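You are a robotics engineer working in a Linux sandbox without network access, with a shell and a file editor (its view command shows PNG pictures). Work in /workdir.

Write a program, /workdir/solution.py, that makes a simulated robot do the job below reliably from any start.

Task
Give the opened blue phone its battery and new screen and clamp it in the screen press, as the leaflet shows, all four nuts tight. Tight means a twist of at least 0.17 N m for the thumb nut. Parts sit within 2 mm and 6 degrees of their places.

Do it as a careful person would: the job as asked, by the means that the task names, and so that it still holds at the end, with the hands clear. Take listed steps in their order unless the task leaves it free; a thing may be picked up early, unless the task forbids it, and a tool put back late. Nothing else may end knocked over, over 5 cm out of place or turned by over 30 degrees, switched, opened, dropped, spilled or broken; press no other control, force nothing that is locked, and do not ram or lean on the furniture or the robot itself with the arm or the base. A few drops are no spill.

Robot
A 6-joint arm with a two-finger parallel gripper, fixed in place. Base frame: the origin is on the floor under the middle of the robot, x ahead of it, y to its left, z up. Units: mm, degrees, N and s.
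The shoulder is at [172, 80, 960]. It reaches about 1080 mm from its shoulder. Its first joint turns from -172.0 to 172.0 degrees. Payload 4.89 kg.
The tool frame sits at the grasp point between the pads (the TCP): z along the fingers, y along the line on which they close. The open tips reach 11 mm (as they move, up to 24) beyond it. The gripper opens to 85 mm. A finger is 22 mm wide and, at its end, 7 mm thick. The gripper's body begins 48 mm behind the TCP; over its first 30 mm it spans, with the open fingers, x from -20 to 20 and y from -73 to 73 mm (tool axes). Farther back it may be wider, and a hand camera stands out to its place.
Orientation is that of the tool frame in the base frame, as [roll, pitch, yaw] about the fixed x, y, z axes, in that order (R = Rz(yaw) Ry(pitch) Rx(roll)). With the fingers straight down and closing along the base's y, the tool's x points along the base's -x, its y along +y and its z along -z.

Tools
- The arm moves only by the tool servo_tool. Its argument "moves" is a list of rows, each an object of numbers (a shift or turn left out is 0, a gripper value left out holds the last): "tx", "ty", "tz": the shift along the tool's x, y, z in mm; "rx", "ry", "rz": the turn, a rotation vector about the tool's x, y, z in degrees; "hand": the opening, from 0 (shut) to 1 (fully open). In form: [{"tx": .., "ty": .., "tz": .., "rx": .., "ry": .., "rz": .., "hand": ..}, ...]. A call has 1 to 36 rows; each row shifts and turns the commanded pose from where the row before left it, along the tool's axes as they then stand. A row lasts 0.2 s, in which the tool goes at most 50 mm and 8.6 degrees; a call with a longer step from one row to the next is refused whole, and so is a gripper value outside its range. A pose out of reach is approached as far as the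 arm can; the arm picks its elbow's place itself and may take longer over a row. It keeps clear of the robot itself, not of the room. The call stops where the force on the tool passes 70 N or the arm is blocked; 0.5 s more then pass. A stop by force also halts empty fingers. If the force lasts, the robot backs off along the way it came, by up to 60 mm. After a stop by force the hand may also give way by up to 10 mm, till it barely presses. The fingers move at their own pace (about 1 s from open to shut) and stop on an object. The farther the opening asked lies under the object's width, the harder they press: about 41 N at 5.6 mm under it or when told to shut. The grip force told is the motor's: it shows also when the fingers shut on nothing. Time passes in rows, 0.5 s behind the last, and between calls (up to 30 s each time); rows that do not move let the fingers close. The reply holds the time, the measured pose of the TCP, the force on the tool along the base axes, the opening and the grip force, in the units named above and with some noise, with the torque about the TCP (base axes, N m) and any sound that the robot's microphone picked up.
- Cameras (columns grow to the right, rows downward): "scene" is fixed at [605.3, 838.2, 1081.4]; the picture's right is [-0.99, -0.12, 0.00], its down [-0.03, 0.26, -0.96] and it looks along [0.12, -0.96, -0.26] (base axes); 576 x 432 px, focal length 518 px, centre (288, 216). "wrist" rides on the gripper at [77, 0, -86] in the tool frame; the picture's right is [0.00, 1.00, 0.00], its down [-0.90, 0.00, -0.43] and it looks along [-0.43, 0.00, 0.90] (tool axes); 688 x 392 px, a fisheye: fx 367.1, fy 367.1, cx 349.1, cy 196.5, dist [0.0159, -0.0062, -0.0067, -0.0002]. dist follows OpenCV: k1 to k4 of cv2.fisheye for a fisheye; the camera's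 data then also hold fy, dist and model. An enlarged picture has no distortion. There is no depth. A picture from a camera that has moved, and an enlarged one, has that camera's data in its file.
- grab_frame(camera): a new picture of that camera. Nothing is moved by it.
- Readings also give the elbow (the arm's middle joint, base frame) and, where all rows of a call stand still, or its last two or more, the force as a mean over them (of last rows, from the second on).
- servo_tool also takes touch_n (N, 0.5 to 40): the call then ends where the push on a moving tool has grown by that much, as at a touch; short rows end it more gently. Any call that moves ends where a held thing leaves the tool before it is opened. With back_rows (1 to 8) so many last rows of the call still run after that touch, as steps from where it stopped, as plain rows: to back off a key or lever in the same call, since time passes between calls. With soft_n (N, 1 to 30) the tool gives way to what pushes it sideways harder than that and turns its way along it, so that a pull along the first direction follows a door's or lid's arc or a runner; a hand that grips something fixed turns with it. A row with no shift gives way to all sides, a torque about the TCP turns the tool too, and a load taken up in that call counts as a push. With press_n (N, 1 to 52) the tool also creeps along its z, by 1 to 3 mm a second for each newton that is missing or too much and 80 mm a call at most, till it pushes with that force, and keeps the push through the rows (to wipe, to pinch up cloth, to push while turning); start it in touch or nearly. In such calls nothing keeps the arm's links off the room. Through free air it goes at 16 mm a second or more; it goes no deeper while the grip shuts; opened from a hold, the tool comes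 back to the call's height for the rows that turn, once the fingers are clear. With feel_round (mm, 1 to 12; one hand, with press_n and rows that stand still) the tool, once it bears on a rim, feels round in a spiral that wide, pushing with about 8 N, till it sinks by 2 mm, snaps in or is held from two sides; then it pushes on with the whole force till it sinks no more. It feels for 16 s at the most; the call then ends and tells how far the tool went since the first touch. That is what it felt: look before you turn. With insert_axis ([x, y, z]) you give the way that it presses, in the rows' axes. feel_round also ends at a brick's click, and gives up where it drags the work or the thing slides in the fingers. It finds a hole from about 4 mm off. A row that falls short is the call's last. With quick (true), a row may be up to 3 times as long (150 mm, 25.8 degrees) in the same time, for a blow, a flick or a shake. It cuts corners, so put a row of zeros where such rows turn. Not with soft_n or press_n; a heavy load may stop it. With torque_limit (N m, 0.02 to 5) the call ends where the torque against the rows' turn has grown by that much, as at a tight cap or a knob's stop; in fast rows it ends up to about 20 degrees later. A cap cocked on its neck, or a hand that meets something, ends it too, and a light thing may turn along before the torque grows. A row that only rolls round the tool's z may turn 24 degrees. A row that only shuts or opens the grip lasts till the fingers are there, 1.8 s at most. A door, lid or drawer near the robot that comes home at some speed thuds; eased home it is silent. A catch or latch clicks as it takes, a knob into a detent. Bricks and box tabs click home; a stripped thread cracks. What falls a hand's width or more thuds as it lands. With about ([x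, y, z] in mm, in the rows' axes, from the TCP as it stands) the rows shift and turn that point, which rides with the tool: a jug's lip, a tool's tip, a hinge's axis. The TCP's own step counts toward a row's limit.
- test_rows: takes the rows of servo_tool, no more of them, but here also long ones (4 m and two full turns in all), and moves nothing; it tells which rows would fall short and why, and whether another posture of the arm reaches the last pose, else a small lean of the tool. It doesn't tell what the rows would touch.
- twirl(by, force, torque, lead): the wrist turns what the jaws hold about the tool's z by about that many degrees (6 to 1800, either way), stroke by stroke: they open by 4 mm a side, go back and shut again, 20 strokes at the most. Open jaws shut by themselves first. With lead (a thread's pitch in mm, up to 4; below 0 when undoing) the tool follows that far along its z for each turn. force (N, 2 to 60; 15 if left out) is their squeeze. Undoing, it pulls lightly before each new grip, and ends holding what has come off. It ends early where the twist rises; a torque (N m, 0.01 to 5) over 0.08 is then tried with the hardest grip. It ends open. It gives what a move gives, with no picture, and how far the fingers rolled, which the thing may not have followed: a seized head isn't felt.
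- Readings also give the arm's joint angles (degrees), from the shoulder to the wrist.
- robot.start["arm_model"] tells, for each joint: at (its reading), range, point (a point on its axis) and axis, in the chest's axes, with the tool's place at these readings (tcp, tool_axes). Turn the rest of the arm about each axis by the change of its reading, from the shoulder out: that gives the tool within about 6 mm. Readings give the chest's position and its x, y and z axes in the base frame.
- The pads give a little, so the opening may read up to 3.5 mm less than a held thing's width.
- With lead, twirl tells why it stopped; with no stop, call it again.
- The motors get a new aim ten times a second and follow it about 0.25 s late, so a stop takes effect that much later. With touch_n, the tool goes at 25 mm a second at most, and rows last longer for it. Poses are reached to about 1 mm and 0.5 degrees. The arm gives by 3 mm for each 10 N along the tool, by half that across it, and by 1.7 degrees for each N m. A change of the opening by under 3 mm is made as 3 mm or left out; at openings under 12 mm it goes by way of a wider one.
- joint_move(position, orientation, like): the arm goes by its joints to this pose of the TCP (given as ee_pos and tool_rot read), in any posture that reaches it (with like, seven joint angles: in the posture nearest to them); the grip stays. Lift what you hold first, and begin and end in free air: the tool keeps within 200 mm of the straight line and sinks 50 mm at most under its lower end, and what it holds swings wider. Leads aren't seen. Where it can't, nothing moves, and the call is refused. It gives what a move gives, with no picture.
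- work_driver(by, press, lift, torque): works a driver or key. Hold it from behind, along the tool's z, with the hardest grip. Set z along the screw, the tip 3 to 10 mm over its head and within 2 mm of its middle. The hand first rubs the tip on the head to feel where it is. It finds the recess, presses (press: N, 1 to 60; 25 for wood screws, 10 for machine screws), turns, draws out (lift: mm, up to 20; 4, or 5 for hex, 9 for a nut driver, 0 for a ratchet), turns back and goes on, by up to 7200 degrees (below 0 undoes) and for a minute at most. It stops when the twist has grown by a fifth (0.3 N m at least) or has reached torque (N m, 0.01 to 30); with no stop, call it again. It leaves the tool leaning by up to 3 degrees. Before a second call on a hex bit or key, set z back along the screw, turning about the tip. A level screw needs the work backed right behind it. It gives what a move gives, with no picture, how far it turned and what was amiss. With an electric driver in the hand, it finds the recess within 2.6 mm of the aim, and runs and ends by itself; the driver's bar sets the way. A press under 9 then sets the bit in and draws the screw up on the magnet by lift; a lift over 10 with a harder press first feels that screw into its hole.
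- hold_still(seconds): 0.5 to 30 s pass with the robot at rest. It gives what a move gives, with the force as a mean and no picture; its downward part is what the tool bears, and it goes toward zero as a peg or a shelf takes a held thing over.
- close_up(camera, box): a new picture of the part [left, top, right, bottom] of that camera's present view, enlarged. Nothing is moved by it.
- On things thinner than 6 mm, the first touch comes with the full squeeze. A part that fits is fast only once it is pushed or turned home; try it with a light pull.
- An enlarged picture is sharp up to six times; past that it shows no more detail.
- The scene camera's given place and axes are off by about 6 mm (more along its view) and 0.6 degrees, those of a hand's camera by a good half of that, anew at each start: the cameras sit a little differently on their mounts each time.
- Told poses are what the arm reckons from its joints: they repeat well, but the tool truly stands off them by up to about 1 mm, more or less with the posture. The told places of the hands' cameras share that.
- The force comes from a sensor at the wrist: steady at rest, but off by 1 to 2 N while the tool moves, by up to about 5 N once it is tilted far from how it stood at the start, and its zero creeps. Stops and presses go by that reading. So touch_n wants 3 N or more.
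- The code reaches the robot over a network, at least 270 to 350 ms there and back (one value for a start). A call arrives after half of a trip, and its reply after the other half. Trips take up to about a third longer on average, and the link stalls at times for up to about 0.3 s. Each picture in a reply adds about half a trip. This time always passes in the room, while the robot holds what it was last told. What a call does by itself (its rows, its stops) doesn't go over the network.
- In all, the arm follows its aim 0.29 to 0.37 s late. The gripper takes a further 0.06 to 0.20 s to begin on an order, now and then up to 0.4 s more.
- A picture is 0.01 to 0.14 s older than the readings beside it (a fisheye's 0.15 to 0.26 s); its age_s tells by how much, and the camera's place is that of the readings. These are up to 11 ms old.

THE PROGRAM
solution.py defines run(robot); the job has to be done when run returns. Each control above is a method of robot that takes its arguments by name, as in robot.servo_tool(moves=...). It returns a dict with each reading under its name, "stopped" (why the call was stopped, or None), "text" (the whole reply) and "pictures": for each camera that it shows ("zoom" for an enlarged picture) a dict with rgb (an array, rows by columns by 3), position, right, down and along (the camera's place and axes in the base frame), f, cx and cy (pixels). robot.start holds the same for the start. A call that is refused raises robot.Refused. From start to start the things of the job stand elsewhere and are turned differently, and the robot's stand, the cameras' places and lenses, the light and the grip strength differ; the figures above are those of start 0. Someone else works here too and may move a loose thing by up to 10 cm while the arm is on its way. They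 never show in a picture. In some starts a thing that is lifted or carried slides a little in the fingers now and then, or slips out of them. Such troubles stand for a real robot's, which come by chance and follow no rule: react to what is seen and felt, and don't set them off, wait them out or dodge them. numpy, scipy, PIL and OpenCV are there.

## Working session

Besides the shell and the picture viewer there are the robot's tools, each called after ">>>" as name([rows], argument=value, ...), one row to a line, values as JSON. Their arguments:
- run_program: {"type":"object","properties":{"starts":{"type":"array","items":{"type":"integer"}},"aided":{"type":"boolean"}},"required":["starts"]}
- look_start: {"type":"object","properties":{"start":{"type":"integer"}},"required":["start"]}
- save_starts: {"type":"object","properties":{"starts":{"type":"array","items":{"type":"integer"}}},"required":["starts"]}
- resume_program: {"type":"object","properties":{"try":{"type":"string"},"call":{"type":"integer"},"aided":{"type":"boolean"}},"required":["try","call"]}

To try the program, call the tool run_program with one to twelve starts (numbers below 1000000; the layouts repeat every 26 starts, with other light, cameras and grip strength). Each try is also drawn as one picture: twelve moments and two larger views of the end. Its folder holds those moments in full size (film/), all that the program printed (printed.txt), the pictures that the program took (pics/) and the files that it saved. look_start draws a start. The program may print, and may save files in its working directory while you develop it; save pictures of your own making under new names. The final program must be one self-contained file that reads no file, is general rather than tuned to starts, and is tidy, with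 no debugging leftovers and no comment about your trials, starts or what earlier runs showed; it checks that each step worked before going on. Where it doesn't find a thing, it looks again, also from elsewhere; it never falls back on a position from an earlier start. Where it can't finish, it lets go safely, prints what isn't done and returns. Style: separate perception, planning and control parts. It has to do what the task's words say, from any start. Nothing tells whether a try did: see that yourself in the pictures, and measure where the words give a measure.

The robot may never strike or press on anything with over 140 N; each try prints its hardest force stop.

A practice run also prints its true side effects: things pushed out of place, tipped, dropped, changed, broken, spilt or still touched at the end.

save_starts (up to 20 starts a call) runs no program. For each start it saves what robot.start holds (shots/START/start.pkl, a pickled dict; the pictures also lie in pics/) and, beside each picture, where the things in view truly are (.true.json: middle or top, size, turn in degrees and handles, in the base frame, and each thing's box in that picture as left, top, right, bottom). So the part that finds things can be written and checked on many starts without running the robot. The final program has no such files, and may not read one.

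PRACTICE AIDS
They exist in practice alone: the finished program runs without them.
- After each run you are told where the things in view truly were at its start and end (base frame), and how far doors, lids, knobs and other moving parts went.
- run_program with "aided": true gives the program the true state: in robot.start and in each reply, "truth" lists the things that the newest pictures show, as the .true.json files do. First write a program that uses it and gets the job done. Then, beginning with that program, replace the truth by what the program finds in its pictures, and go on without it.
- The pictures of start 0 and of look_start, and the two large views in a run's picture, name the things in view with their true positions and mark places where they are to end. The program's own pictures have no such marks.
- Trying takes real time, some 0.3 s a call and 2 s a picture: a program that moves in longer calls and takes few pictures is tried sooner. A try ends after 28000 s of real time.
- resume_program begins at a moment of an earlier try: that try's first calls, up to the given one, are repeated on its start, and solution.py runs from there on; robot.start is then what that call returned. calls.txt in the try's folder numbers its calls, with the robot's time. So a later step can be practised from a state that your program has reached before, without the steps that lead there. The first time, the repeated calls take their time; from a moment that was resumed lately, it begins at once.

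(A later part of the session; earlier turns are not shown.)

```bash
cd /workdir && cat src/5a_planning.py src/5b_rescue.py
```

```text
# ======================================================================================
# Planning
# ======================================================================================

APPROACH = 28.0     # how far the hand comes in along its fingers to a part that lies awkwardly


@dataclass(eq=False)
class Thing:
    kind: Kind
    pose: Pose
    fitted: bool = False    # it has been put into the press
    steady: bool = False    # it stands as it was laid out or set down

    @property
    def middle(self):
        return self.pose(self.kind.centre)

    @property
    def solid(self):
        return self.kind.solid.at(self.pose)


class Scene:
    """What is known of the bench."""

    def __init__(self, base):
        self.base = Thing(BASE, base, True)
        self.mat = base.p[2] - BASE.height
        self.things = [self.base]
        self.outline = None     # round the part of the mat on which things were laid out
        self.board = NOTHING
        self.taken = NOTHING    # room on the mat that is not free, though no part is known to stand there
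        self.tried = []         # hand poses at which an awkward part was reached for

    def lay_out(self, loose):
        """Note where things stand at first."""
        self.things += loose
        self.outline = cv2.convexHull(np.float32(self.solids().corners()[:, :2]))
        for screen, battery in itertools.product(self.loose(SCREEN), self.loose(BATTERY)):
            along = screen.pose.p - battery.pose.p
            self.board = BOARD.at(Pose.flat(*screen.pose.p[:2], self.mat, math.degrees(math.atan2(*along[1::-1]))))

    def restock(self, loose):
        """Replace what was known of the loose things."""
        for thing in loose:
            thing.steady = any(old.steady and length(old.pose.p - thing.pose.p) < 4 for old in self.loose(thing.kind))
        self.things = self.fitted + loose

    def inside(self, point):
        """How far a point lies inside the work area; negative outside."""
        return cv2.pointPolygonTest(self.outline, (float(point[0]), float(point[1])), True)

    @property
    def fitted(self):
        return [thing for thing in self.things if thing.fitted]

    def wanted(self):
        """How many parts of each kind have yet to go in."""
        return Counter(step.kind for step in LEAFLET) - Counter(thing.kind for thing in self.fitted)

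    def on_press(self, thing):
        return bool((np.abs(self.base.pose.inv()(thing.pose.p)[:2]) < [62, 92]).all())

    def solids(self, *but):
        return sum((thing.solid for thing in self.things if thing not in but), self.board)

    def loose(self, kind):
        return [thing for thing in self.things if thing.kind is kind and not thing.fitted]

    def move_base(self, pose):
        """The base has been seen anew; what sits on it goes along."""
        shift = pose @ self.base.pose.inv()
        for thing in self.things:
            if thing.fitted:
                thing.pose = pose if thing is self.base else shift @ thing.pose

    def host(self, step):
        return next(t for t in self.things if t.fitted and t.kind is (BASE if step.ledge is None else PHONE))

    def seat(self, step):
        return self.host(step).pose @ step.seat

    def top(self, *but):
        return self.solids(*but).corners()[:, 2].max()

    @property
    def floor(self):
        return Boxes.of((-3000, 3000, -3000, 3000, self.mat - 200, self.mat - 4))


class Reach:
    """The arm's kinematics in closed form: which poses it can take."""

    ROLL_LIMIT = 172.5

    def __init__(self, start):
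        model = start["arm_model"]
        points, axes = np.array(model["point"]) + start["chest position"], np.array(model["axis"])
        tcp = np.array(model["tcp"]) + start["chest position"]
        self.origin = points[0]
        self.span = sum(length(np.cross(points[b] - points[a], axes[1])) for a, b in ((1, 3), (3, 4)))
        self.hand = float((tcp - points[5]) @ axes[6])
        centre = tcp - self.hand * axes[6]
        self.side = float((centre - self.origin) @ axes[1])
        self.wrist = float((points[5] - centre) @ axes[5])

    def joints(self, pose):
        """The first joint's angle, and the middles of the two wrist housings, the hand's first."""
        centre = pose.p - self.hand * pose.R[:, 2]
        radius, azimuth = self.polar(centre)
        swing = azimuth - math.degrees(math.asin(min(1, self.side / radius)))
        wrist_axis = np.cross(heading(swing + 90), pose.R[:, 2])
        return swing, centre, centre + self.wrist * wrist_axis / length(wrist_axis)

    def solve(self, pose):
        """The first joint's angle, the arm's length to spare, and the last joint's angle."""
        swing, centre, forearm = self.joints(pose)
        spare = self.span - length(np.cross(forearm - self.origin, heading(swing + 90)))
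        x, y, _ = (forearm - centre) / self.wrist @ pose.R
        return swing, spare, math.degrees(math.atan2(-y, x))

    def allows(self, pose, spare=4.0):
        _, left, roll = self.solve(pose)
        return left >= spare and abs(roll) <= self.ROLL_LIMIT

    def polar(self, point):
        x, y = point[:2] - self.origin[:2]
        return math.hypot(x, y), math.degrees(math.atan2(y, x))

    def point(self, radius, azimuth, z):
        return self.origin * [1, 1, 0] + radius * heading(azimuth) + z * UP

    def within(self, pose, spare=3.0):
        """The pose, drawn towards the robot as far as it has to be."""
        inward = -heading(self.polar(pose.p)[1])
        for _ in range(5):
            pose = pose.moved(inward * max(0.0, spare - self.solve(pose)[1]))
        return pose

    def unwound(self, pose):
        """Spin and lean, the spin counted so that the last joint does not pass its stop."""
        swing, _, roll = self.solve(pose)
        spin, lean = spin_and_lean(pose)
        return swing - roll + wrap(spin - swing + roll), lean

    def path(self, start, goal, stride, swing=8.0):
        """Evenly spaced poses after start, up to goal."""
        (spin0, lean0), (spin1, lean1) = self.unwound(start), self.unwound(goal)
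        turning = abs(spin1 - spin0) + length(lean1 - lean0)
        n = max(1, math.ceil(max(length(goal.p - start.p) / stride, turning / swing)))
        return [self.within(hand_pose(start.p + (goal.p - start.p) * t, spin0 + (spin1 - spin0) * t,
                                      lean0 + (lean1 - lean0) * t), 1.0) for t in np.arange(1, n + 1) / n]


@dataclass
class Grasp:
    tool: Pose       # in the part's frame
    width: float
    bite: float
    cost: float
    slack: float = 8.0      # how much wider than the part the fingers come down
    aside: float = 0.0      # how far off centre they come down, along the closing line
    skew: float = 0.0       # how far off square they come down, where the last joint can turn no further

    def arrival(self, pose):
        """The hand's pose before it shuts on a part at this pose."""
        return pose @ Pose.flat(0, 0, 0, self.skew) @ self.tool @ Pose((0, self.aside, 0))

    @property
    def opening(self):
        return self.width + self.slack + 0.45 * abs(self.skew)


def grasps(kind, leans, offsets=(0.0,)):
    """The ways to take a part: from either end, leaning about the closing line, deep or by its top edges."""
    ways = [(spin, kind.width, kind.bite, 0.0) for spin in ((90, -90) if kind.period else range(0, 360, 15))]
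    if kind is STOP:
        ways += [(spin, 70.0, kind.bite, 8.0) for spin in (0, 180)]
    elif kind.height == 8:
        ways += [(spin, kind.width, 3.0, 25.0) for spin in (90, -90)]
    for (spin, width, bite, cost), lean, offset in itertools.product(ways, leans, offsets):
        tool = hand_pose(offset * heading(spin), spin, (0, lean, 0))
        depth = tips_of(tool, width) + bite + (0.5 if lean else 0.0)
        cost += abs(lean) + abs(offset) / 3 + 1.5 * max(0, -lean - 12)     # a backward lean lowers the camera
        yield Grasp(Pose(tool.p - tool.R[:, 2] * tip_reach(width) * [1, 1, 0] - UP * depth, tool.R), width, bite, cost)


def whole_hand(tool, opening):
    return (hand_solid(opening) + CAMERA_BODY.grown(5)).at(tool)


def hand_clearance(tool, opening, obstacles, slanting=False):
    """How near the hand comes to the obstacles on its way to this pose: straight down, or at last along its fingers."""
    back = -APPROACH * tool.R[:, 2]
    way = (0 * UP, back / 2, back, back + 15 * UP, back + 40 * UP) if slanting else (0 * UP, 15 * UP)
    hand = whole_hand(tool, opening)
    return min(hand.at(Pose(shift)).gap(obstacles, 6.0) for shift in way)


def roomiest(grasp, pose, obstacles, slanting=False):
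    """The grasp with the opening and the side step that suit the neighbours, and its clearance."""
    options = []
    for slack, aside in ((8, 0), (6, 0), (6, 1.5), (6, -1.5), (4, 0), (4, 0.8), (4, -0.8)):
        trial = replace(grasp, slack=slack, aside=aside)
        room = hand_clearance(trial.arrival(pose), trial.opening, obstacles, slanting)
        options.append((trial, min(room, slack / 2 - abs(aside))))
        if room >= 4:
            break
    return max(options, key=lambda option: option[1])


def alike(kind, pose):
    """The poses that cannot be told from this one."""
    return [pose @ Pose.flat(0, 0, 0, yaw) for yaw in np.arange(0, 360, kind.period or 30)]


def tips_of(tool, opening):
    """The height of the lowest point of the fingertips."""
    return tool([0, 0, tip_reach(opening)])[2] - 8.0 * abs(tool.R[2, 0])


def letting_go(scene, step, tool, width):
    """The hand's pose for a seat; over a seat in the phone it has to stay higher, and the part falls the rest."""
    if step.ledge is None:
        return tool
    return tool.raised(max(0.0, scene.host(step).pose.p[2] + step.ledge + 0.5 - tips_of(tool, width)))


def can_deliver(scene, reach, thing, end, width, margin=0.0):
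    """Whether the hand can come down to this pose and open there; a negative margin forgives small errors."""
    obstacles = scene.solids(thing).grown([margin, margin, min(margin, 0.0)]) + scene.floor
    return (reach.allows(end, 3.5 + margin) and reach.allows(end.raised(25), 1.5 + margin)
            and hand_clearance(end, width + 4, obstacles) > 0)


def plan_transfer(scene, reach, thing, origin, goals, choices, step=None):
    """The best grasp among the choices, and the goal, for taking a thing to one of the goals; or None."""
    options = []
    for grasp in choices:
        roll = reach.solve(origin @ grasp.tool)[2]
        if thing.kind.period == 360:
            grasp = replace(grasp, skew=math.copysign(max(0.0, abs(roll) - reach.ROLL_LIMIT + 1), roll))
        start = grasp.arrival(origin)
        if reach.allows(start, 6.0) and reach.allows(start.raised(25)):
            grasp, room = roomiest(grasp, origin, scene.solids(thing) + scene.floor)
            cost = grasp.cost + 12 * max(0.0, 2.5 - room) ** 2 + abs(roll) / 60 + 3 * abs(grasp.skew)
            if room > -1:
                options += [(cost + extra + risk + abs(reach.solve(goal @ grasp.tool)[2]) / 60, grasp, goal, margin)
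                            for goal, extra in goals for margin, risk in ((2.0, 0), (0.5, 10))]
    for _, grasp, goal, margin in sorted(options, key=lambda option: option[0]):
        end = letting_go(scene, step, goal @ grasp.tool, grasp.width) if step else goal @ grasp.tool
        if can_deliver(scene, reach, thing, end, grasp.width, margin):
            return grasp, goal
    return None


def plan_fitting(scene, reach, thing, step, origin=None):
    """A grasp that takes the thing straight to its seat; leaning only if the seat is too far for an upright hand."""
    kind, seat = thing.kind, scene.seat(step)
    offsets = (0, -12, 12) if kind.width > 50 else (0, -5, 5, -15, 15) if kind is BATTERY else (0,)
    upright = reach.solve(hand_pose(seat.p + UP * 40, 0))[1] > 3
    choices = grasps(kind, (0,) if upright or kind is NUT else range(-16, 17, 4), offsets)
    goals = [(pose, 0.0) for pose in alike(kind, seat)]
    return plan_transfer(scene, reach, thing, origin or thing.pose, goals, choices, step)


def plan_parking(scene, reach, thing, step):
    """A grasp, leaning if need be, that takes the thing to a free place within easy reach."""
    offsets = (0, -22, 22) if thing.kind.period and thing.kind is not STOP else (0,)
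    choices = grasps(thing.kind, range(-40, 41, 4), offsets)
    places = (place for place in itertools.islice(parking_places(scene, reach, thing), 150)
              if plan_fitting(scene, reach, thing, step, place[0]))
    return plan_transfer(scene, reach, thing, thing.pose, list(itertools.islice(places, 12)), choices)


def open_spots(scene, reach, near):
    """Points of the mat within easy reach and well inside the work area."""
    _, azimuth = reach.polar(near)
    spots = (reach.point(radius, azimuth + swing, scene.mat)
             for radius, swing in itertools.product(range(600, 890, 20), np.arange(-50, 50, 1.5)))
    return [spot for spot in spots if scene.inside(spot) > 25]


def has_room(scene, thing, pose):
    """Whether a part at this pose would be free for the fingers."""
    margin = [24, 12 if thing.kind.period and pose.level else 24, 24 * (not pose.level)]
    return thing.kind.solid.grown(margin).at(pose).gap(scene.solids(thing) + scene.taken, 1.0) > 0


def parking_places(scene, reach, thing):
    """Free poses on the mat within easy reach, among the other things, each with a cost."""
    _, azimuth = reach.polar(thing.pose.p)
    places = [(length(spot - thing.pose.p) / 15 + abs(twist) / 8,
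               Pose.flat(*spot + UP * thing.kind.height, thing.pose.yaw + reach.polar(spot)[1] - azimuth + twist))
              for spot in open_spots(scene, reach, thing.pose.p)
              for twist in ((0, -35, 35, -70, 70) if thing.kind.period else (0,))]
    return ((pose, cost) for cost, pose in sorted(places, key=lambda place: place[0]) if has_room(scene, thing, pose))


def plan_hooking(scene, reach, thing):
    """A path for the shut fingertips that swings one end of a long, far thing towards the robot; or None."""
    _, azimuth = reach.polar(thing.pose.p)
    half = np.abs(thing.kind.solid.corners()).max(0)
    outward = math.copysign(1, thing.pose.R[:, 0] @ heading(azimuth))
    others = scene.solids(thing)
    options = []
    for end, lean, spin in itertools.product((-1, 1), range(-16, 49, 4), (0, 170, 190)):
        R = hand_pose(UP, azimuth + spin, (0, lean, 0)).R
        for behind in range(4, 40):
            tips = thing.pose([outward * (half[0] + behind), end * 0.7 * half[1], -0.55 * thing.kind.height])
            start = Pose(tips + UP * 8.0 * abs(R[2, 0]) - R[:, 2] * tip_reach(0), R)
            if hand_clearance(start, 0, thing.solid) > 1.5:
                break
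        if reach.allows(start, 6.0) and hand_clearance(start, 0, others + scene.floor) > 1:
            pivot = thing.pose([0, -end * 0.5 * half[1], 0])
            swings = [Pose(pivot) @ Pose.flat(0, 0, 0, end * outward * a) @ Pose(-pivot) for a in range(0, 71, 5)]
            path = [Pose(swing(start.p), R) for swing in swings]
            blocked = sum(thing.solid.at(swing).gap(others) < 2 or hand_clearance(pose, 0, others) < 2
                          for swing, pose in zip(swings[::2], path[::2]))
            if all(reach.allows(pose) for pose in path):
                nearer = end * thing.pose.R[:, 1] @ heading(azimuth)
                options.append((abs(lean) + 15 * blocked + 60 * nearer, path, swings[-3] @ thing.pose))
    return min(options, key=lambda option: option[0])[1:] if options else None



# ---- parts that have fallen --------------------------------------------------------------

FACES = np.r_[np.eye(3), -np.eye(3)]


def closing_lines(kind):
    """The ways in which the pads can lie against a part: its axes, one of them, and its half sizes along them."""
    if kind.period:
        return [(np.eye(3), axis, kind.halves) for axis in range(3) if kind.halves[axis] < 36]
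    rim = np.array([kind.width / 2, 2, -kind.centre[2]])
    return [(turn([0, 0, angle]), 0, rim) for angle in range(0, 180, 10)]


def awkward_grasps(kind, pose):
    """The ways to take a part that lies anyhow, each with the axes of the part that it goes by."""
    up = pose.R[2]
    for axes, axis, halves in closing_lines(kind):
        slope = math.degrees(math.asin(np.clip(abs(axes[:, axis] @ up), 0, 1)))
        if slope > 46:
            continue
        face = np.array(list(itertools.product(*(np.linspace(-h, h, 2 + int(h)) if k != axis else [0]
                                                 for k, h in enumerate(halves))))) @ axes.T
        width, patch = 2 * halves[axis], 4 * np.prod(halves) / halves[axis] / len(face)
        for side, lean in itertools.product((1, -1), range(-40, 57, 8)):
            y = side * axes[:, axis]
            x = np.cross(up, y) / length(np.cross(up, y))
            R = np.column_stack([x, y, np.cross(x, y)]) @ turn([0, lean, 0])
            across, _, deep = (face @ R).T
            for offset, bite in itertools.product((0, -8, 8, -16, 16, -28, 28, -40, 40, -50, 50), (16, 10, 6, 3)):
                under = deep[np.abs(across - offset) < 9]
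                if abs(offset) < across.max() - 3:
                    hold = patch * (under < under.min() + bite).sum()
                    cost = (abs(lean) + slope) / 4 + abs(offset) / 4 + 60 / bite + 300 / (hold + 10) + 30 * (width < 9)
                    tcp = kind.centre + R @ [offset, 0, under.min() + bite - tip_reach(width)]
                    yield Grasp(Pose(tcp, R), width, bite, cost), axes


def releases(kind, grasp, axes):
    """For each face on which the part could be let down: the cost, the hand's lean, and the part's up direction."""
    for up, limits in itertools.product(FACES @ axes.T, ((45, 65), (36, 45))):
        turns_left = 1 - up[2] if kind.thin or not kind.reversible else 1 - abs(up[2])
        lean = np.clip(lean_for(-up @ grasp.tool.R), [-limits[0], -38, 0], [*limits, 0])
        reached = grasp.tool.R @ hand_pose(UP, 0, lean).R[2]
        ratios = np.abs(reached @ axes) / kind.halves
        stands = np.abs(up @ axes) @ kind.halves < 16 and reached @ up > 0
        risk = np.sort(ratios)[1] / max(np.abs(up @ axes) @ ratios, 1e-6)     # from 1 on it tips to another face
        if stands and risk < 0.85 and length(lean) < 66:
            yield 100 * turns_left + 70 * risk ** 2 + length(lean) / 4, lean, up


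def arm_fits(scene, reach, tool):
    """Whether the arm reaches a leaning pose with its wrist high enough, and not out over the neighbouring benches."""
    _, centre, forearm = reach.joints(tool)
    airspace = cv2.convexHull(np.vstack([scene.outline, np.float32([[reach.origin[:2]]])]))
    beyond = -cv2.pointPolygonTest(airspace, (float(centre[0]), float(centre[1])), True)
    return (reach.allows(tool, 6.0) and reach.allows(tool.nudged((0, 0, -APPROACH, 0, 0, 0)).raised(30))
            and min(centre[2], forearm[2]) > scene.mat + 135 and beyond < max(30.0, -scene.inside(tool.p)))


def plan_release(scene, reach, thing, grasp, lean, up, spots):
    """A free place for letting the part down at this lean: the hand's pose there and the part's afterwards; or None."""
    kind, obstacles = thing.kind, scene.solids(thing)
    hand = hand_pose((0, 0, 0), 0, lean)
    part = hand @ grasp.tool.inv()
    rest = Pose(R=turn(lean_for(part.R @ up)) @ part.R)
    rest = rest.moved(-rest(kind.centre) * [1, 1, 0] - UP * kind.solid.at(rest).bottom)
    floor = min(kind.solid.at(part).bottom, whole_hand(hand, grasp.width + 8).bottom - 1)
    if kind.solid.at(part).bottom - floor > 9:
        return None
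    hand = hand.moved(-part(kind.centre) * [1, 1, 0] - UP * floor)
    for spot in spots:
        outward = heading(reach.polar(spot)[1])
        places = [Pose.flat(*spot, spin) for spin in range(0, 360, 30)]
        # A part that is left on its side is best taken next by a hand that leans towards the robot.
        for place in sorted(places, key=lambda at: abs(reach.solve(at @ hand)[2]) + 300 * (at @ rest).R[:, 2] @ outward):
            if (arm_fits(scene, reach, place @ hand) and has_room(scene, thing, place @ rest)
                    and hand_clearance(place @ hand, grasp.width + 8, obstacles, True) > 4):
                return place @ hand, place @ rest
    return None


def plan_rescue(scene, reach, thing):
    """How to bring a part that leans, has toppled or is hemmed in to open mat, as upright as the hand can turn it.

    Returns the grasp, the hand's pose for letting go, and the pose in which the part should come to rest; or None.
    """
    kind, obstacles = thing.kind, scene.solids(thing)
    options, outcomes = [], {}
    for grasp, axes in awkward_grasps(kind, thing.pose):
        tool = thing.pose @ grasp.tool
        if whole_hand(tool, grasp.width).bottom > scene.mat + 0.3 and arm_fits(scene, reach, tool):
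            if (key := grasp.tool.R.tobytes()) not in outcomes:
                outcomes[key] = list(releases(kind, grasp, axes))
            again = sum(60 * math.exp(-(length(off.p) / 15) ** 2 - (length(turn_of(off.R)) / 20) ** 2)
                        for off in (tool.inv() @ earlier for earlier in scene.tried))
            options += [(grasp.cost + again + cost, grasp, *release) for cost, *release in outcomes[key]]
    best, rooms = [], {}
    for cost, grasp, lean, up in sorted(options, key=lambda option: option[0]):
        if len(best) >= 12 and cost > best[11][0]:
            break
        if id(grasp) not in rooms:
            rooms[id(grasp)] = roomiest(grasp, thing.pose, obstacles, True)
        grasp, room = rooms[id(grasp)]
        if room > -0.5 and hand_clearance(grasp.arrival(thing.pose), grasp.opening, thing.solid, True) > 0.5:
            best = sorted(best + [(cost + 8 * max(0.0, 2.5 - room) ** 2, grasp, lean, up)], key=lambda option: option[0])
    probe = Boxes.of((-1, 1, -1, 1, 0, 1))
    spots = sorted(open_spots(scene, reach, thing.middle)[::3], key=lambda spot: length(spot - thing.middle) / 5
                   - probe.at(Pose(spot)).gap(obstacles + scene.taken, 70.0) - min(60.0, scene.inside(spot)))
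    for _, grasp, lean, up in best[:30]:
        if release := plan_release(scene, reach, thing, grasp, lean, up, spots[:25]):
            return grasp, *release
    return None
```

```bash
cd /workdir && cat src/6_control.py
```

```text
# ======================================================================================
# Control
# ======================================================================================


class Trouble(Exception):
    """A step did not go as planned."""


class Arm:
    """Moves the hand to poses in the base frame, by rows relative to its commanded pose."""

    def __init__(self, robot):
        self.robot = robot
        self.reach = Reach(robot.start)
        self.note(robot.start)
        self.aim = self.pose
        self.holding = None     # the width of what is in the fingers

    def note(self, reply):
        self.pose = Pose(reply["ee_pos"], Rotation.from_euler("xyz", reply["tool_rot"], degrees=True).as_matrix())
        self.opening, self.squeeze = reply["grip_width"], reply["gripper_force"]
        self.force, self.twist = np.array(reply["contact_force"]), reply["ft_torque"][2]
        return reply

    def send(self, rows, **options):
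        try:
            return self.note(self.robot.servo_tool(moves=rows, **options))
        except self.robot.Refused as refusal:
            self.aim = self.pose
            raise Trouble(f"a move was refused: {refusal}") from refusal

    def follow(self, poses, rest=1, opening=None, **options):
        """Run through the poses; returns why the arm stopped short, or None."""
        poses = poses + poses[-1:] * rest
        for first in range(0, len(poses), 36):
            rows = []
            for pose in poses[first:first + 36]:
                step, self.aim = self.aim.inv() @ pose, pose
                rows.append(dict(zip(("tx", "ty", "tz", "rx", "ry", "rz"), map(float, [*step.p, *turn_of(step.R)]))))
            if opening is not None:
                rows[0]["hand"] = min(1.0, opening / FULL_OPENING)
            reply = self.send(rows, **options)
            stopped = reply["stopped"] or ("out of reach" if "out of reach" in reply["text"] else None)
            if stopped:
                self.aim = self.pose
                break
        if self.holding and not self.has(self.holding):
            self.holding = None
            raise Trouble("the part slipped out of the fingers")
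        if not stopped and length(self.force) < 5:
            off = self.aim.inv() @ self.pose
            self.aim = self.aim.nudged((0.3 if length(off.p) < 1.2 else 0.7) * np.r_[off.p, turn_of(off.R)])
        return stopped

    def route(self, goals, stride):
        stops = [self.aim, *goals]
        return [pose for a, b in zip(stops, stops[1:]) for pose in self.reach.path(a, b, stride)]

    def move(self, *goals, opening=None):
        """Go through free air by way of the goals."""
        stopped = self.follow(self.route(goals, 30.0 if self.holding else 45.0), opening=opening)
        if stopped:
            raise Trouble(f"the arm stopped on its way ({stopped})")

    def travel(self, goal, height, opening=None):
        """Rise to the height, cross over, and come down to the goal."""
        goal = self.reach.within(goal)
        ends = [self.reach.within(pose.raised(max(0.0, height - pose.p[2]))) for pose in (self.aim, goal)]
        (spin0, lean0), (spin1, lean1) = (self.reach.unwound(pose) for pose in ends)
        if length(lean1 - lean0) > 8 and not self.holding:
            ends[1:1] = [self.reach.within(hand_pose(pose.p, spin)) for pose, spin in zip(ends, (spin0, spin1))]
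        if opening is not None and self.aim.p[2] < height - 5:
            self.move(ends.pop(0))
        self.move(*ends, goal, opening=opening)

    def settle(self, goal, shift, twist):
        """Come to the goal within these errors; as small steps are ignored, each try begins by backing off."""
        for _ in range(12):
            off = goal.inv() @ self.pose
            if (np.abs(off.p) <= shift).all() and abs(turn_of(off.R)[2]) <= twist or length(self.force) > 6:
                return
            self.move(goal.raised(2.5), goal.raised(2.5), goal)

    def feel_along(self, goals, force):
        """Go gently by way of the goals; returns whether something was met."""
        return self.follow(self.route(goals, 2.5), rest=0, touch_n=force) is not None

    def roll(self, angle, end, pace=22.0, **options):
        """Turn about the tool's own axis, clockwise from above, while the TCP goes to `end`."""
        n = max(1, math.ceil(abs(angle) / pace))
        spin, start = spin_and_lean(self.aim)[0], self.aim.p
        return self.follow([hand_pose(start + (end - start) * k / n, spin - angle * k / n) for k in range(1, n + 1)],
                           rest=0, **options)

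    def jaws(self, opening):
        self.holding = None
        self.send([{"hand": float(np.clip(opening / FULL_OPENING, 0, 1))}])

    def grip(self, width, under=FULL_OPENING):
        """Shut on a thing of this width, asking for so much less; returns whether it is between the fingers."""
        self.jaws(width - under)
        self.holding = width if self.has(width) else None
        return self.has(width)

    def has(self, width):
        return self.squeeze > 6 and width - 5 < self.opening < width + 1.5


class Eye:
    """The wrist camera."""

    def __init__(self, arm):
        self.arm = arm
        self.lens = arm.robot.start["pictures"]["wrist"]
        told = arm.pose.inv() @ Pose(self.lens["position"], self.axes(self.lens))
        self.told_turn, self.mount = told.R, told

    @staticmethod
    def axes(picture):
        return Rotation.from_matrix(np.column_stack([picture[k] for k in ("right", "down", "along")])).as_matrix()

    def view(self, picture):
        tool = Pose(self.arm.pose.p, self.axes(picture) @ self.told_turn.T)
        return View(picture, tool, self.arm.opening, self.mount)

    def look(self, points=None, margin=8):
        """A whole picture, or an enlarged one of the part of it that holds the points."""
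        if points is None:
            return self.view(self.arm.robot.grab_frame(camera="wrist")["pictures"]["wrist"])
        size = np.array(self.lens["rgb"].shape[1::-1])
        uv = np.clip(View(self.lens, self.arm.pose, 0, self.mount).project(points), 0, size)
        half = np.maximum(np.ptp(uv, axis=0) / 2 + margin, 58)
        middle = (uv.min(0) + uv.max(0)) / 2
        box = np.clip([middle - half, middle + half], 0, size).astype(int)
        return self.view(self.arm.robot.close_up(camera="wrist", box=box.ravel().tolist())["pictures"]["zoom"])
```

```bash
cd /workdir && cat src/7_job.py
```

```text
# ======================================================================================
# The job
# ======================================================================================

SEEN = 0.45         # the share of a part's edges that must be found for it to count as seen
POSSIBLE, SURE = 0.4, 0.7       # resemblances
ATTEMPTS = 8
MISHAPS = Trouble, ValueError, cv2.error     # the last two come from pictures that cannot be made sense of
LOOKOUT = 1080.0    # the height from which the bench is first looked for
BENCH_HEIGHTS = range(690, 830, 22)


class Lookout:
    """Finds the press and the parts, and keeps the scene up to date."""

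    def __init__(self, arm):
        self.arm, self.reach, self.eye = arm, arm.reach, Eye(arm)
        self.scene = None
        self.doubts = []        # sightings that a closer look did not bear out

    def look_down(self, radius, azimuth, z, points=None):
        self.arm.travel(hand_pose(self.reach.point(radius, azimuth, z), azimuth), z, FULL_OPENING)
        return self.eye.look(points)

    def find_base(self):
        """The press base, and the view in which it was found."""
        for radius, azimuth in itertools.product((620, 740, 500), (0, -35, 35, -70, 70)):
            view = self.look_down(radius, azimuth, LOOKOUT)
            sightings = [s for z in BENCH_HEIGHTS for s in sightings_of(view, BASE, z, 1, NOTHING, (5, 5, 15, 0, 0, 3))]
            score, pose = max(sightings, key=lambda sighting: sighting[0], default=(0, None))
            log("base", score, pose)
            if score > 0.55:
                return pose, view
        raise Trouble("the press was not found")

    def get_bearings(self):
        """Find the base, look at it from several sides and touch it, to learn where the camera sits on the hand."""
        base, far_view = self.find_base()
        _, azimuth = self.reach.polar(base.p)
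        views = []
        for spin, lean, back in ((0, -20, 70), (-110, 0, 20), (110, 0, 20), (0, 0, 0)):
            spot = base.p + UP * 150 - heading(azimuth) * back
            self.arm.travel(hand_pose(spot, azimuth + spin, (0, lean, 0)), spot[2], FULL_OPENING)
            views.append(self.eye.look(BASE.solid.grown(12).at(base).corners()))
        self.arm.jaws(45)
        fingers = self.eye.look(self.arm.pose(finger_edges(self.arm.opening)[:, :3]), 25)
        base, mount, quality = calibrate(views + [far_view], fingers, *rough_mount(views, base), 5.0)
        log("calibrated", base, quality, mount.p)
        if quality < 0.65:
            raise Trouble("the views of the press do not agree")
        rise = self.feel_surface(base.p, azimuth) - base.p[2]
        log("touched", rise)
        if abs(rise) < 6:
            base, mount, quality = calibrate(views + [far_view], fingers, base.raised(rise), mount.moved(-UP * rise), 0)
            log("calibrated", base, quality, mount.p)
        self.eye.mount, self.scene = mount, Scene(base)

    def feel_surface(self, point, spin):
        """The height at which the shut fingertips meet a surface that is expected at the point."""
        end = self.reach.within(hand_pose(point + UP * tip_reach(0), spin), 8.0)
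        self.arm.jaws(0)
        self.arm.move(end.raised(14))
        self.arm.feel_along([end.raised(-8)], 4)
        log("touch", self.arm.pose.p - end.p, self.arm.force)
        height = tips_of(self.arm.pose, 0)
        self.arm.move(end.raised(110))
        return height

    def see(self, thing, view, sigma, spans=None, kind=None):
        pose, quality = fit(view, kind or thing.kind, thing.pose, self.scene.solids(thing), sigma, spans)
        log("see", thing.kind.name, pose, quality, (thing.pose.inv() @ pose))
        return pose, quality

    def see_base(self, view):
        for span, needed in ((3, 0.55), (14, SEEN)):
            pose, quality = self.see(self.scene.base, view, (2, 2, 0.2, 0, 0, 1), (span, span, 0, 0, 0, span / 2))
            if quality >= needed:
                return self.scene.move_base(pose)
        raise Trouble("the base is not where it was")

    def see_held(self, view, thing, grasp):
        """Measure how the part sits in the fingers; it may be askew, or have slid or swung between the pads."""
        kind, expected = thing.kind.squeezed(view.opening), view.tool @ grasp.tool.inv()
        closing = np.abs(grasp.tool.R[:, 1]) > 0.7
        steady = np.r_[np.where(closing, 0.3, [2, 2, 0.3]), np.where(closing, 1, 0.3)], None
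        askew = steady[0] + [0, 0, 0, 0, 0, 2], np.r_[np.where(closing, 1, [4, 4, 0]), 0, 0, 5 + abs(grasp.skew)]
        slid = (np.r_[np.where(closing, 0.3, 3), np.where(closing, 5, 0.3)],
                np.r_[np.where(closing, 0, [12, 12, 6]), np.where(closing, 10, 0)])
        pose, quality = expected, -1.0
        for swing, freedom in ((0, steady), (0, askew), (0, slid), (-18, slid), (18, slid)):
            if quality < (0.6 if swing else 0.8) * kind.clarity:
                thing.pose = expected.nudged(np.r_[0, 0, 0, closing * swing])
                trial = self.see(thing, view, *freedom, kind)
                if trial[1] > quality + (0.15 if swing else 0.08):
                    pose, quality = trial
        thing.pose, grasp.tool = pose, pose.inv() @ view.tool
        if quality < 0.3:
            raise Trouble(f"it is unclear how the {kind.name} sits in the fingers")

    def hover_over(self, point, points=None):
        radius, azimuth = self.reach.polar(point)
        z = max(self.scene.top() + 35, point[2] + 105 + 0.8 * max(0.0, radius - 900))
        return self.look_down(radius + 10, azimuth, z, points)

    def search_about(self, point, kind):
        """Sightings from close by of a part that may have fallen near the point."""
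        scene = self.scene
        view = self.hover_over(np.r_[point[:2], max(point[2], scene.mat + 50)])
        heights = scene.mat + kind.height + np.arange(0, 70, 9)
        fitted = sum((thing.solid for thing in scene.fitted), NOTHING)
        found = [(score, kind, pose) for score, pose in search_closely(view, kind, heights, fitted)]
        log("searched", [(round(float(s), 2), p) for s, _, p in found])
        return found

    def inspect(self, thing):
        """Look at a loose part from close by; search its surroundings if it is not as expected."""
        kind = thing.kind
        view = self.hover_over(thing.pose.p, thing.solid.grown(14).corners())
        others = sum((other.solid for other in self.scene.fitted), NOTHING)
        pose, quality = self.see(thing, view, (3, 3, 0.3, 0, 0, 3), (10, 10, 0, 0, 0, 8))
        if kind is SCREEN:
            turned = fit(view, kind, pose @ Pose.flat(0, 0, 0, 180), others)
            pose, quality = max((pose, quality), turned, key=lambda option: option[1])
        free, free_quality = fit(view, kind, pose, others, (3, 3, 5, 6, 6, 3))
        log("free", pose.inv() @ free, free_quality, resemblance(view, kind, pose, quality, others))
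        if quality >= 0.8 * kind.clarity and abs(free.p[2] - pose.p[2]) < 2.7 and free_quality < quality + 0.12:
            thing.pose = pose
            return
        found = [(resemblance(view, kind, pose, quality, others), kind, pose)] + self.search_about(pose.p, kind)
        siblings = [other for other in self.scene.things if other is not thing]
        found = sort_out(found, {kind: 1}, siblings)
        if not found or found[0][0] < SURE:
            self.doubts.append((kind, thing.pose.p))
            raise Trouble(f"the {kind.name} is not where it was")
        thing.pose = found[0][2]

    def survey(self, places, wanted):
        """Sightings of the wanted parts from above the places (radius, and azimuth from the base's)."""
        scene = self.scene
        _, azimuth = self.reach.polar(scene.base.pose.p)
        views = [self.look_down(radius, azimuth + swing, scene.mat + 320) for radius, swing in places]
        score, base = max((s for view in views for s in sightings_of(view, BASE, scene.base.pose.p[2], 1, NOTHING)),
                          key=lambda sighting: sighting[0], default=(0, None))
        if score > 0.6 and length(base.p - scene.base.pose.p) > 6:
            scene.move_base(base)
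        fitted = sum((thing.solid for thing in scene.fitted), NOTHING)
        return [(score, kind, pose) for view in views for kind, count in wanted.items()
                for score, pose in sightings_of(view, kind, scene.mat + kind.perch + kind.height, count + 2, fitted)]

    def take_stock(self, kind, last_seen=None):
        """Find the loose parts anew, and keep looking from elsewhere while one of this kind is missing."""
        scene = self.scene
        wanted = scene.wanted()
        far = float(np.clip(self.reach.polar(scene.base.pose.p)[0] - 80, 660, 740))
        searches = [lambda: self.survey([(far, 18), (far, -2), (far, -22), (590, -15), (590, 15)], wanted),
                    lambda: [] if last_seen is None else self.search_about(last_seen, kind),
                    lambda: self.search_about(scene.base.pose.p, kind),
                    lambda: self.survey([(far, 36), (far + 50, 8), (far + 50, -12), (far, -40), (480, -25), (480, 20)],
                                        wanted)]
        sightings = []
        for search in searches:
            for score, k, pose in search():
                score -= 0.2 * sum(k is doubted and length(pose.p - p) < 15 for doubted, p in self.doubts)
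                if score > POSSIBLE:
                    sightings.append((score, k, pose))
            found = sort_out(sightings, wanted, scene.fitted)
            log("stock", [(k.name, round(float(s), 2), p.p.round()) for s, k, p in found])
            if sum(k is kind and score > SURE for score, k, _ in found) == wanted[kind]:
                break
        scene.restock([Thing(k, pose) for _, k, pose in found])

    def is_seated(self, thing, step):
        """Look whether the part sits in its place; if so, it counts as fitted from now on."""
        scene = self.scene
        view = self.eye.look(scene.base.solid.corners())
        self.see_base(view)
        seat = thing.pose = min(alike(thing.kind, scene.seat(step)), key=lambda p: abs(wrap(p.yaw - thing.pose.yaw)))
        pose, quality = self.see(thing, view, (1, 1, 1.5, 1, 1, 1))
        off = seat.inv() @ pose
        log("placed", thing.kind.name, off, quality)
        thing.fitted = (quality >= SEEN and length(off.p[:2]) < 1.8 and abs(off.p[2]) < 1.6
                        and abs(off.yaw) < 3 and off.tilt < 2)
        thing.pose = self.see(thing, view, (1, 1, 0, 0, 0, 1))[0] if thing.fitted else pose
        return thing.fitted


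class Job:
    """Takes the parts to the press, one by one, and tightens the nuts."""

    def __init__(self, robot):
        self.arm = Arm(robot)
        self.reach = self.arm.reach
        self.lookout = Lookout(self.arm)
        self.eye = self.lookout.eye
        self.held = None        # the thing in the fingers, and its grasp
        self.last_seen = None   # where the part in work was last

    @property
    def scene(self):
        return self.lookout.scene

    # ---- handling ------------------------------------------------------------------

    def held_solid(self, margin=0.0):
        thing, grasp = self.held
        return thing.kind.solid.grown(margin).at(self.arm.pose @ grasp.tool.inv())

    def clear_height(self):
        """The height of the TCP at which the hand, and what it holds, pass over everything."""
        if not self.held:
            return self.scene.top() + 35
        hanging = self.arm.pose.p[2] - self.held_solid().corners()[:, 2].min()
        return self.scene.top(self.held[0]) + 10 + max(hanging, 25.0)

    def go_over(self, pose, opening=None, rise=0.0):
        """Travel to above the pose, high enough to clear everything."""
        height = self.clear_height()
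        self.arm.travel(pose.raised(max(rise, height - pose.p[2])), height, opening)

    def back_off(self, rise):
        self.arm.travel(self.arm.aim.raised(max(rise, self.clear_height() - self.arm.aim.p[2])), 0)

    def pick(self, thing, grasp):
        kind, arm = thing.kind, self.arm

        def at_part():
            return grasp.arrival(thing.pose)

        self.go_over(at_part(), grasp.opening, grasp.bite + 12)
        if arm.follow(arm.route([at_part().raised(grasp.bite + 10)], 5.0), touch_n=8):
            raise Trouble(f"the hand met something over the {kind.name}")
        view = self.eye.look(thing.solid.grown(4).corners())
        pose, quality = self.lookout.see(thing, view, (2, 2, 0.3, 0, 0, 1.5), (2.5, 2.5, 0, 0, 0, 1.5))
        if quality < SEEN:
            raise Trouble(f"the {kind.name} is no longer under the hand")
        thing.pose = pose
        # A thin part that has left its perch is only taken well if the fingertips feel what it lies on.
        sounding = kind.thin and abs(pose.p[2] - self.scene.mat - kind.perch - kind.height) > 3
        if arm.feel_along([at_part().raised(grasp.bite + 2.5), at_part().raised(-5 * sounding)], 6):
            rise = arm.pose.p[2] - at_part().p[2]
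            log("met", rise)
            if rise > min(3.0, grasp.bite - 1):
                raise Trouble(f"the fingers met something beside the {kind.name}")
            thing.pose = pose.raised(rise + min(1.2, kind.height - grasp.bite))
        arm.settle(at_part(), (1, 1, 0.3 if grasp.bite < 4 else 0.7), 1)
        off = at_part().inv() @ arm.pose
        if not arm.grip(grasp.width, 5.6 if kind.thin else 8 if kind.soft else FULL_OPENING):
            raise Trouble(f"the {kind.name} is not between the fingers")
        log("gripped", self.arm.opening, self.arm.squeeze, self.arm.force)
        grasp.tool = grasp.tool @ Pose(off.p * [1, 0, 1], turn(turn_of(off.R) * [0, 1, 0]))
        self.held = thing, grasp

    def let_go(self, slack):
        self.arm.jaws(self.held[1].width + slack)
        self.held = None

    def setting_down(self, goal):
        """The hand's pose that puts the held part at the goal; upright if it has swung too far in the fingers."""
        thing, grasp = self.held
        end = goal @ grasp.tool
        if can_deliver(self.scene, self.reach, thing, end, grasp.width, -1.0):
            return end
        return self.reach.within(hand_pose(end.p, spin_and_lean(end)[0]))

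    def park(self, goal):
        """Set the held part down on the mat."""
        thing, grasp = self.held
        self.go_over(self.setting_down(goal))
        with suppress(Trouble):
            self.lookout.see_held(self.eye.look(self.held_solid(8).corners()), thing, grasp)
        end = self.setting_down(goal)
        self.arm.move(end.raised(32))
        self.arm.feel_along([end.raised(-8)], 8)
        if self.arm.pose.p[2] > end.p[2] + 5:
            self.scene.taken += thing.kind.solid.at(goal)
            raise Trouble(f"something lies where the {thing.kind.name} was to be set down")
        thing.pose = goal
        self.let_go(8)

    def put_away(self):
        """Set the held part down at the nearest free place."""
        thing, grasp = self.held
        thing.pose = self.arm.pose @ grasp.tool.inv()
        for goal, _ in parking_places(self.scene, self.reach, thing):
            if can_deliver(self.scene, self.reach, thing, self.setting_down(goal), grasp.width):
                return self.park(goal)
        raise Trouble(f"there is no room to set the {thing.kind.name} down")

    def hook(self, thing, path, outcome):
        """Swing a far part nearer with the shut fingertips."""
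        self.go_over(path[0], 0)
        self.arm.move(path[0].raised(thing.kind.height + 25))
        if self.arm.feel_along(path[:1], 6):
            raise Trouble(f"the fingers met something behind the {thing.kind.name}")
        self.arm.feel_along(path[1:], 12)
        thing.pose = outcome

    def line_up(self, step, target):
        """Bring the held part to just over what guides it into its seat, correcting by sight on the way down."""
        thing, grasp = self.held
        arm = self.arm
        rises = [step.lead_in + 5, step.lead_in + 2] if step.ledge is None else [step.lead_in + 3, 3.5, 0]
        self.go_over(target())
        for rise in rises:
            view = self.eye.look(np.r_[self.scene.base.solid.corners(), self.held_solid(8).corners()])
            self.lookout.see_held(view, thing, grasp)
            self.lookout.see_base(view)
            if not can_deliver(self.scene, self.reach, thing, target(), grasp.width, -1.0):
                raise Trouble(f"the {thing.kind.name} has slid too far in the fingers")
            here = target().raised(max(arm.aim.p[2] - target().p[2], rise + 2))
            if arm.follow(arm.route([here, target().raised(rise)], 5.0), touch_n=8):
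                raise Trouble(f"the {thing.kind.name} met something over its seat")
        arm.settle(target().raised(rises[-1]), *(((0.4, 0.4, 1), 0.3) if rises[-1] else ((0.25, 0.25, 0.3), 0.2)))

    def push_home(self, end):
        """Lower the held part until it bears, easing it past a catch; returns whether it got there."""
        for _ in range(3):
            self.arm.feel_along([end.raised(-2)], 7)
            above = self.arm.pose.p[2] - end.p[2]
            if above < 1.3 or above > 8:
                break
            log("caught", end.inv() @ self.arm.pose, self.arm.force)
            pressed = end.raised(above - 2.5)
            self.arm.follow([pressed.moved(1.3 * heading(a)) for a in range(0, 540, 60)] + [pressed], touch_n=18)
            above = self.arm.pose.p[2] - end.p[2]
        log("down", end.inv() @ self.arm.pose, self.arm.force)
        return above < 1.3

    def place(self, step, goal):
        """Carry the held part to its seat and let it go there."""
        thing, grasp = self.held
        turned = self.scene.seat(step).inv() @ goal

        def target():
            return letting_go(self.scene, step, self.scene.seat(step) @ turned @ grasp.tool, grasp.width)

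        for _ in range(3):
            self.line_up(step, target)
            if step.ledge is not None or self.push_home(target().raised(THREAD_START if thing.kind is NUT else 0)):
                break
        else:
            raise Trouble(f"the {thing.kind.name} does not go home")
        thing.pose = self.scene.seat(step) @ turned
        if thing.kind is NUT:
            self.spin_down(thing, FREE_RUN)
        else:
            self.let_go(3.2 if thing.kind is BATTERY else 5)

    # ---- the nuts ------------------------------------------------------------------

    def reach_for_nut(self, nut, roll):
        """Bring the open fingers down round a nut on its stud, the last joint at this angle."""
        swing = self.reach.solve(hand_pose(nut.pose.p, 0))[0]
        at_nut = hand_pose(nut.pose.p + UP * (tip_reach(NUT.width) - NUT.bite), swing - roll)
        self.arm.travel(at_nut.raised(NUT.bite + 6), at_nut.p[2] + NUT.bite + 6, NUT.width + 9)
        if self.arm.follow(self.arm.route([at_nut], 5.0), touch_n=10):
            raise Trouble("the fingers met something beside a nut")

    def spin_down(self, nut, travel):
        """Run the nut in the fingers down its thread in long strokes; stops early if it binds."""
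        arm, self.held = self.arm, None
        spot = np.r_[nut.pose.p[:2], arm.pose.p[2]]
        left = 360.0 * travel / THREAD_PITCH
        while True:
            stroke = np.clip(165 - self.reach.solve(arm.aim)[2], 0, left)
            spot = spot - UP * THREAD_PITCH * stroke / 360
            bound = arm.roll(stroke, spot, torque_limit=0.12)
            log("stroke", stroke, bound, arm.force, arm.twist, arm.pose.p - spot)
            arm.jaws(NUT.width + 7)
            left -= stroke
            if bound or left < 5:
                return
            arm.aim = Pose(arm.pose.p, arm.aim.R)
            arm.roll(-min(330, 30 * math.ceil(left / 30), 165 + self.reach.solve(arm.aim)[2]), spot)
            if not arm.grip(NUT.width, 5.6):
                raise Trouble("the nut is no longer on its stud")

    def turn_nut(self, nut, wanted, last_twist):
        """Turn a nut on a little, in steps that shrink as it nears the wanted twist; returns the twist and angle."""
        arm = self.arm
        self.reach_for_nut(nut, -60)
        unloaded = arm.twist
        if not arm.grip(NUT.width):
            raise Trouble("the nut is no longer on its stud")
        twist = angle = 0.0
        while twist < wanted and angle < 33:
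            step = float(np.clip((wanted - max(twist, last_twist)) / 0.012, 4, 18))
            arm.roll(step, arm.aim.p)
            twist, angle = max(twist, arm.twist - unloaded), angle + step
            log("  turn", step, arm.twist - unloaded, arm.force)
        log("turned", angle, twist, arm.squeeze)
        arm.jaws(NUT.width + 9)
        return twist, angle

    def tighten(self):
        """Go round the nuts crosswise, so that the bars stay level, until all stay tight; returns their twists."""
        nuts = [thing for thing in self.scene.fitted if thing.kind is NUT]
        twists, tight_laps = np.zeros(len(nuts)), 0
        for lap in range(20):
            # Fingers that slip on the knurl show less than the nut holds, so the margin shrinks in the end.
            wanted = TIGHT + TWIST_MARGIN / (1 + lap // 8)
            self.lookout.see_base(self.lookout.hover_over(self.scene.base.pose.p, self.scene.base.solid.corners()))
            twists, angles = np.array([self.turn_nut(nut, wanted, twist) for nut, twist in zip(nuts, twists)]).T
            tight_laps = tight_laps + 1 if twists.min() >= wanted else 0
            if tight_laps >= (2 if angles.max() < 9 else 3):
                break
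        return list(twists)

    # ---- the steps -----------------------------------------------------------------

    def finish_in_place(self, thing, step):
        """Deal with a part that lies at its seat already; returns whether it is in."""
        off = self.scene.seat(step).inv() @ thing.pose
        if length(off.p[:2]) > 3:
            return False
        if thing.kind is NUT and off.p[2] > 1.2:
            thing.pose = self.scene.seat(step).raised(off.p[2])
            self.reach_for_nut(thing, -160)
            if self.arm.grip(NUT.width):
                self.push_home(self.arm.aim.raised(min(0.0, THREAD_START - off.p[2])))
                self.spin_down(thing, min(off.p[2] - 0.6, FREE_RUN))
            self.step_back()
        found = thing.pose
        if not self.lookout.is_seated(thing, step):
            thing.pose = found
            if thing.kind is NUT:
                raise Trouble("the nut does not run down its stud")
        return thing.fitted

    def step_back(self):
        self.back_off(45)
        self.arm.jaws(FULL_OPENING)

    def try_step(self, step):
        """One move towards getting a part in; returns whether it is in."""
        scene, reach = self.scene, self.reach
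        if not scene.loose(step.kind):
            raise Trouble(f"no {step.kind.name} was found")
        thing = min(scene.loose(step.kind), key=lambda t: (not scene.on_press(t), reach.polar(t.pose.p)[0]))
        self.last_seen = thing.pose.p
        self.lookout.inspect(thing)
        if self.finish_in_place(thing, step):
            return True
        if way := plan_fitting(scene, reach, thing, step):
            log("plan fit", step.kind.name, spin_and_lean(way[0].tool), way[0].tool.p, way[0].slack, way[0].aside)
            self.pick(thing, way[0])
            self.place(step, way[1])
            self.step_back()
            return self.lookout.is_seated(thing, step)
        if way := plan_parking(scene, reach, thing, step):
            log("plan park", step.kind.name, spin_and_lean(way[0].tool), way[0].tool.p, way[0].slack, way[0].aside, way[1])
            self.pick(thing, way[0])
            self.park(way[1])
        elif not scene.on_press(thing) and (way := plan_hooking(scene, reach, thing)):
            log("plan hook", way[0][0], spin_and_lean(way[0][0]), way[1])
            self.hook(thing, *way)
            self.back_off(0)
            self.lookout.take_stock(step.kind, thing.pose.p)
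        else:
            raise Trouble(f"there is no way to take the {step.kind.name}")
        return False

    def free_hand(self):
        """After a mishap: raise the hand and set down what it still holds."""
        if self.held:
            self.last_seen = self.arm.pose.p * [1, 1, 0]
        if not (self.held and self.arm.holding):
            self.held = None
            self.arm.jaws(self.arm.opening + 5)
        self.back_off(0)
        if self.held:
            self.put_away()

    def persist(self, action, kind):
        """Repeat an action until it has a result, recovering from mishaps in between."""
        mishap = None
        for _ in range(ATTEMPTS):
            try:
                if mishap:
                    self.free_hand()
                    self.lookout.take_stock(kind, self.last_seen)
                    mishap = None
                if result := action():
                    return result
            except MISHAPS as trouble:
                log("TROUBLE", repr(trouble))
                mishap = trouble
        raise mishap or Trouble("no attempt worked")

    def get_ready(self):
        for attempts_left in (2, 1, 0):
            try:
                self.lookout.get_bearings()
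                return self.lookout.take_stock(LEAFLET[0].kind)
            except MISHAPS:
                log("TROUBLE", repr(sys.exc_info()[1]))
                if not attempts_left:
                    raise

    def withdraw(self):
        """End with empty fingers, clear of the work."""
        for _ in range(3):
            with suppress(*MISHAPS):
                if self.scene:
                    self.free_hand()
                self.arm.travel(self.arm.aim.raised(100), 0)
                return

    def run(self):
        to_do = [f"putting in the {step.kind.name}" for step in LEAFLET] + ["tightening the nuts"]
        try:
            self.get_ready()
            for step in LEAFLET:
                self.persist(lambda: self.try_step(step), step.kind)
                del to_do[0]
            if min(self.persist(self.tighten, NUT)) < TIGHT:
                raise Trouble("the fingers slip on a nut before it is tight")
            print("The phone is clamped in the press.")
        except MISHAPS as trouble:
            print(f"Stopped because {trouble}. Not done: {', '.join(to_do)}.")
        finally:
            self.withdraw()


def run(robot):
    Job(robot).run()
```

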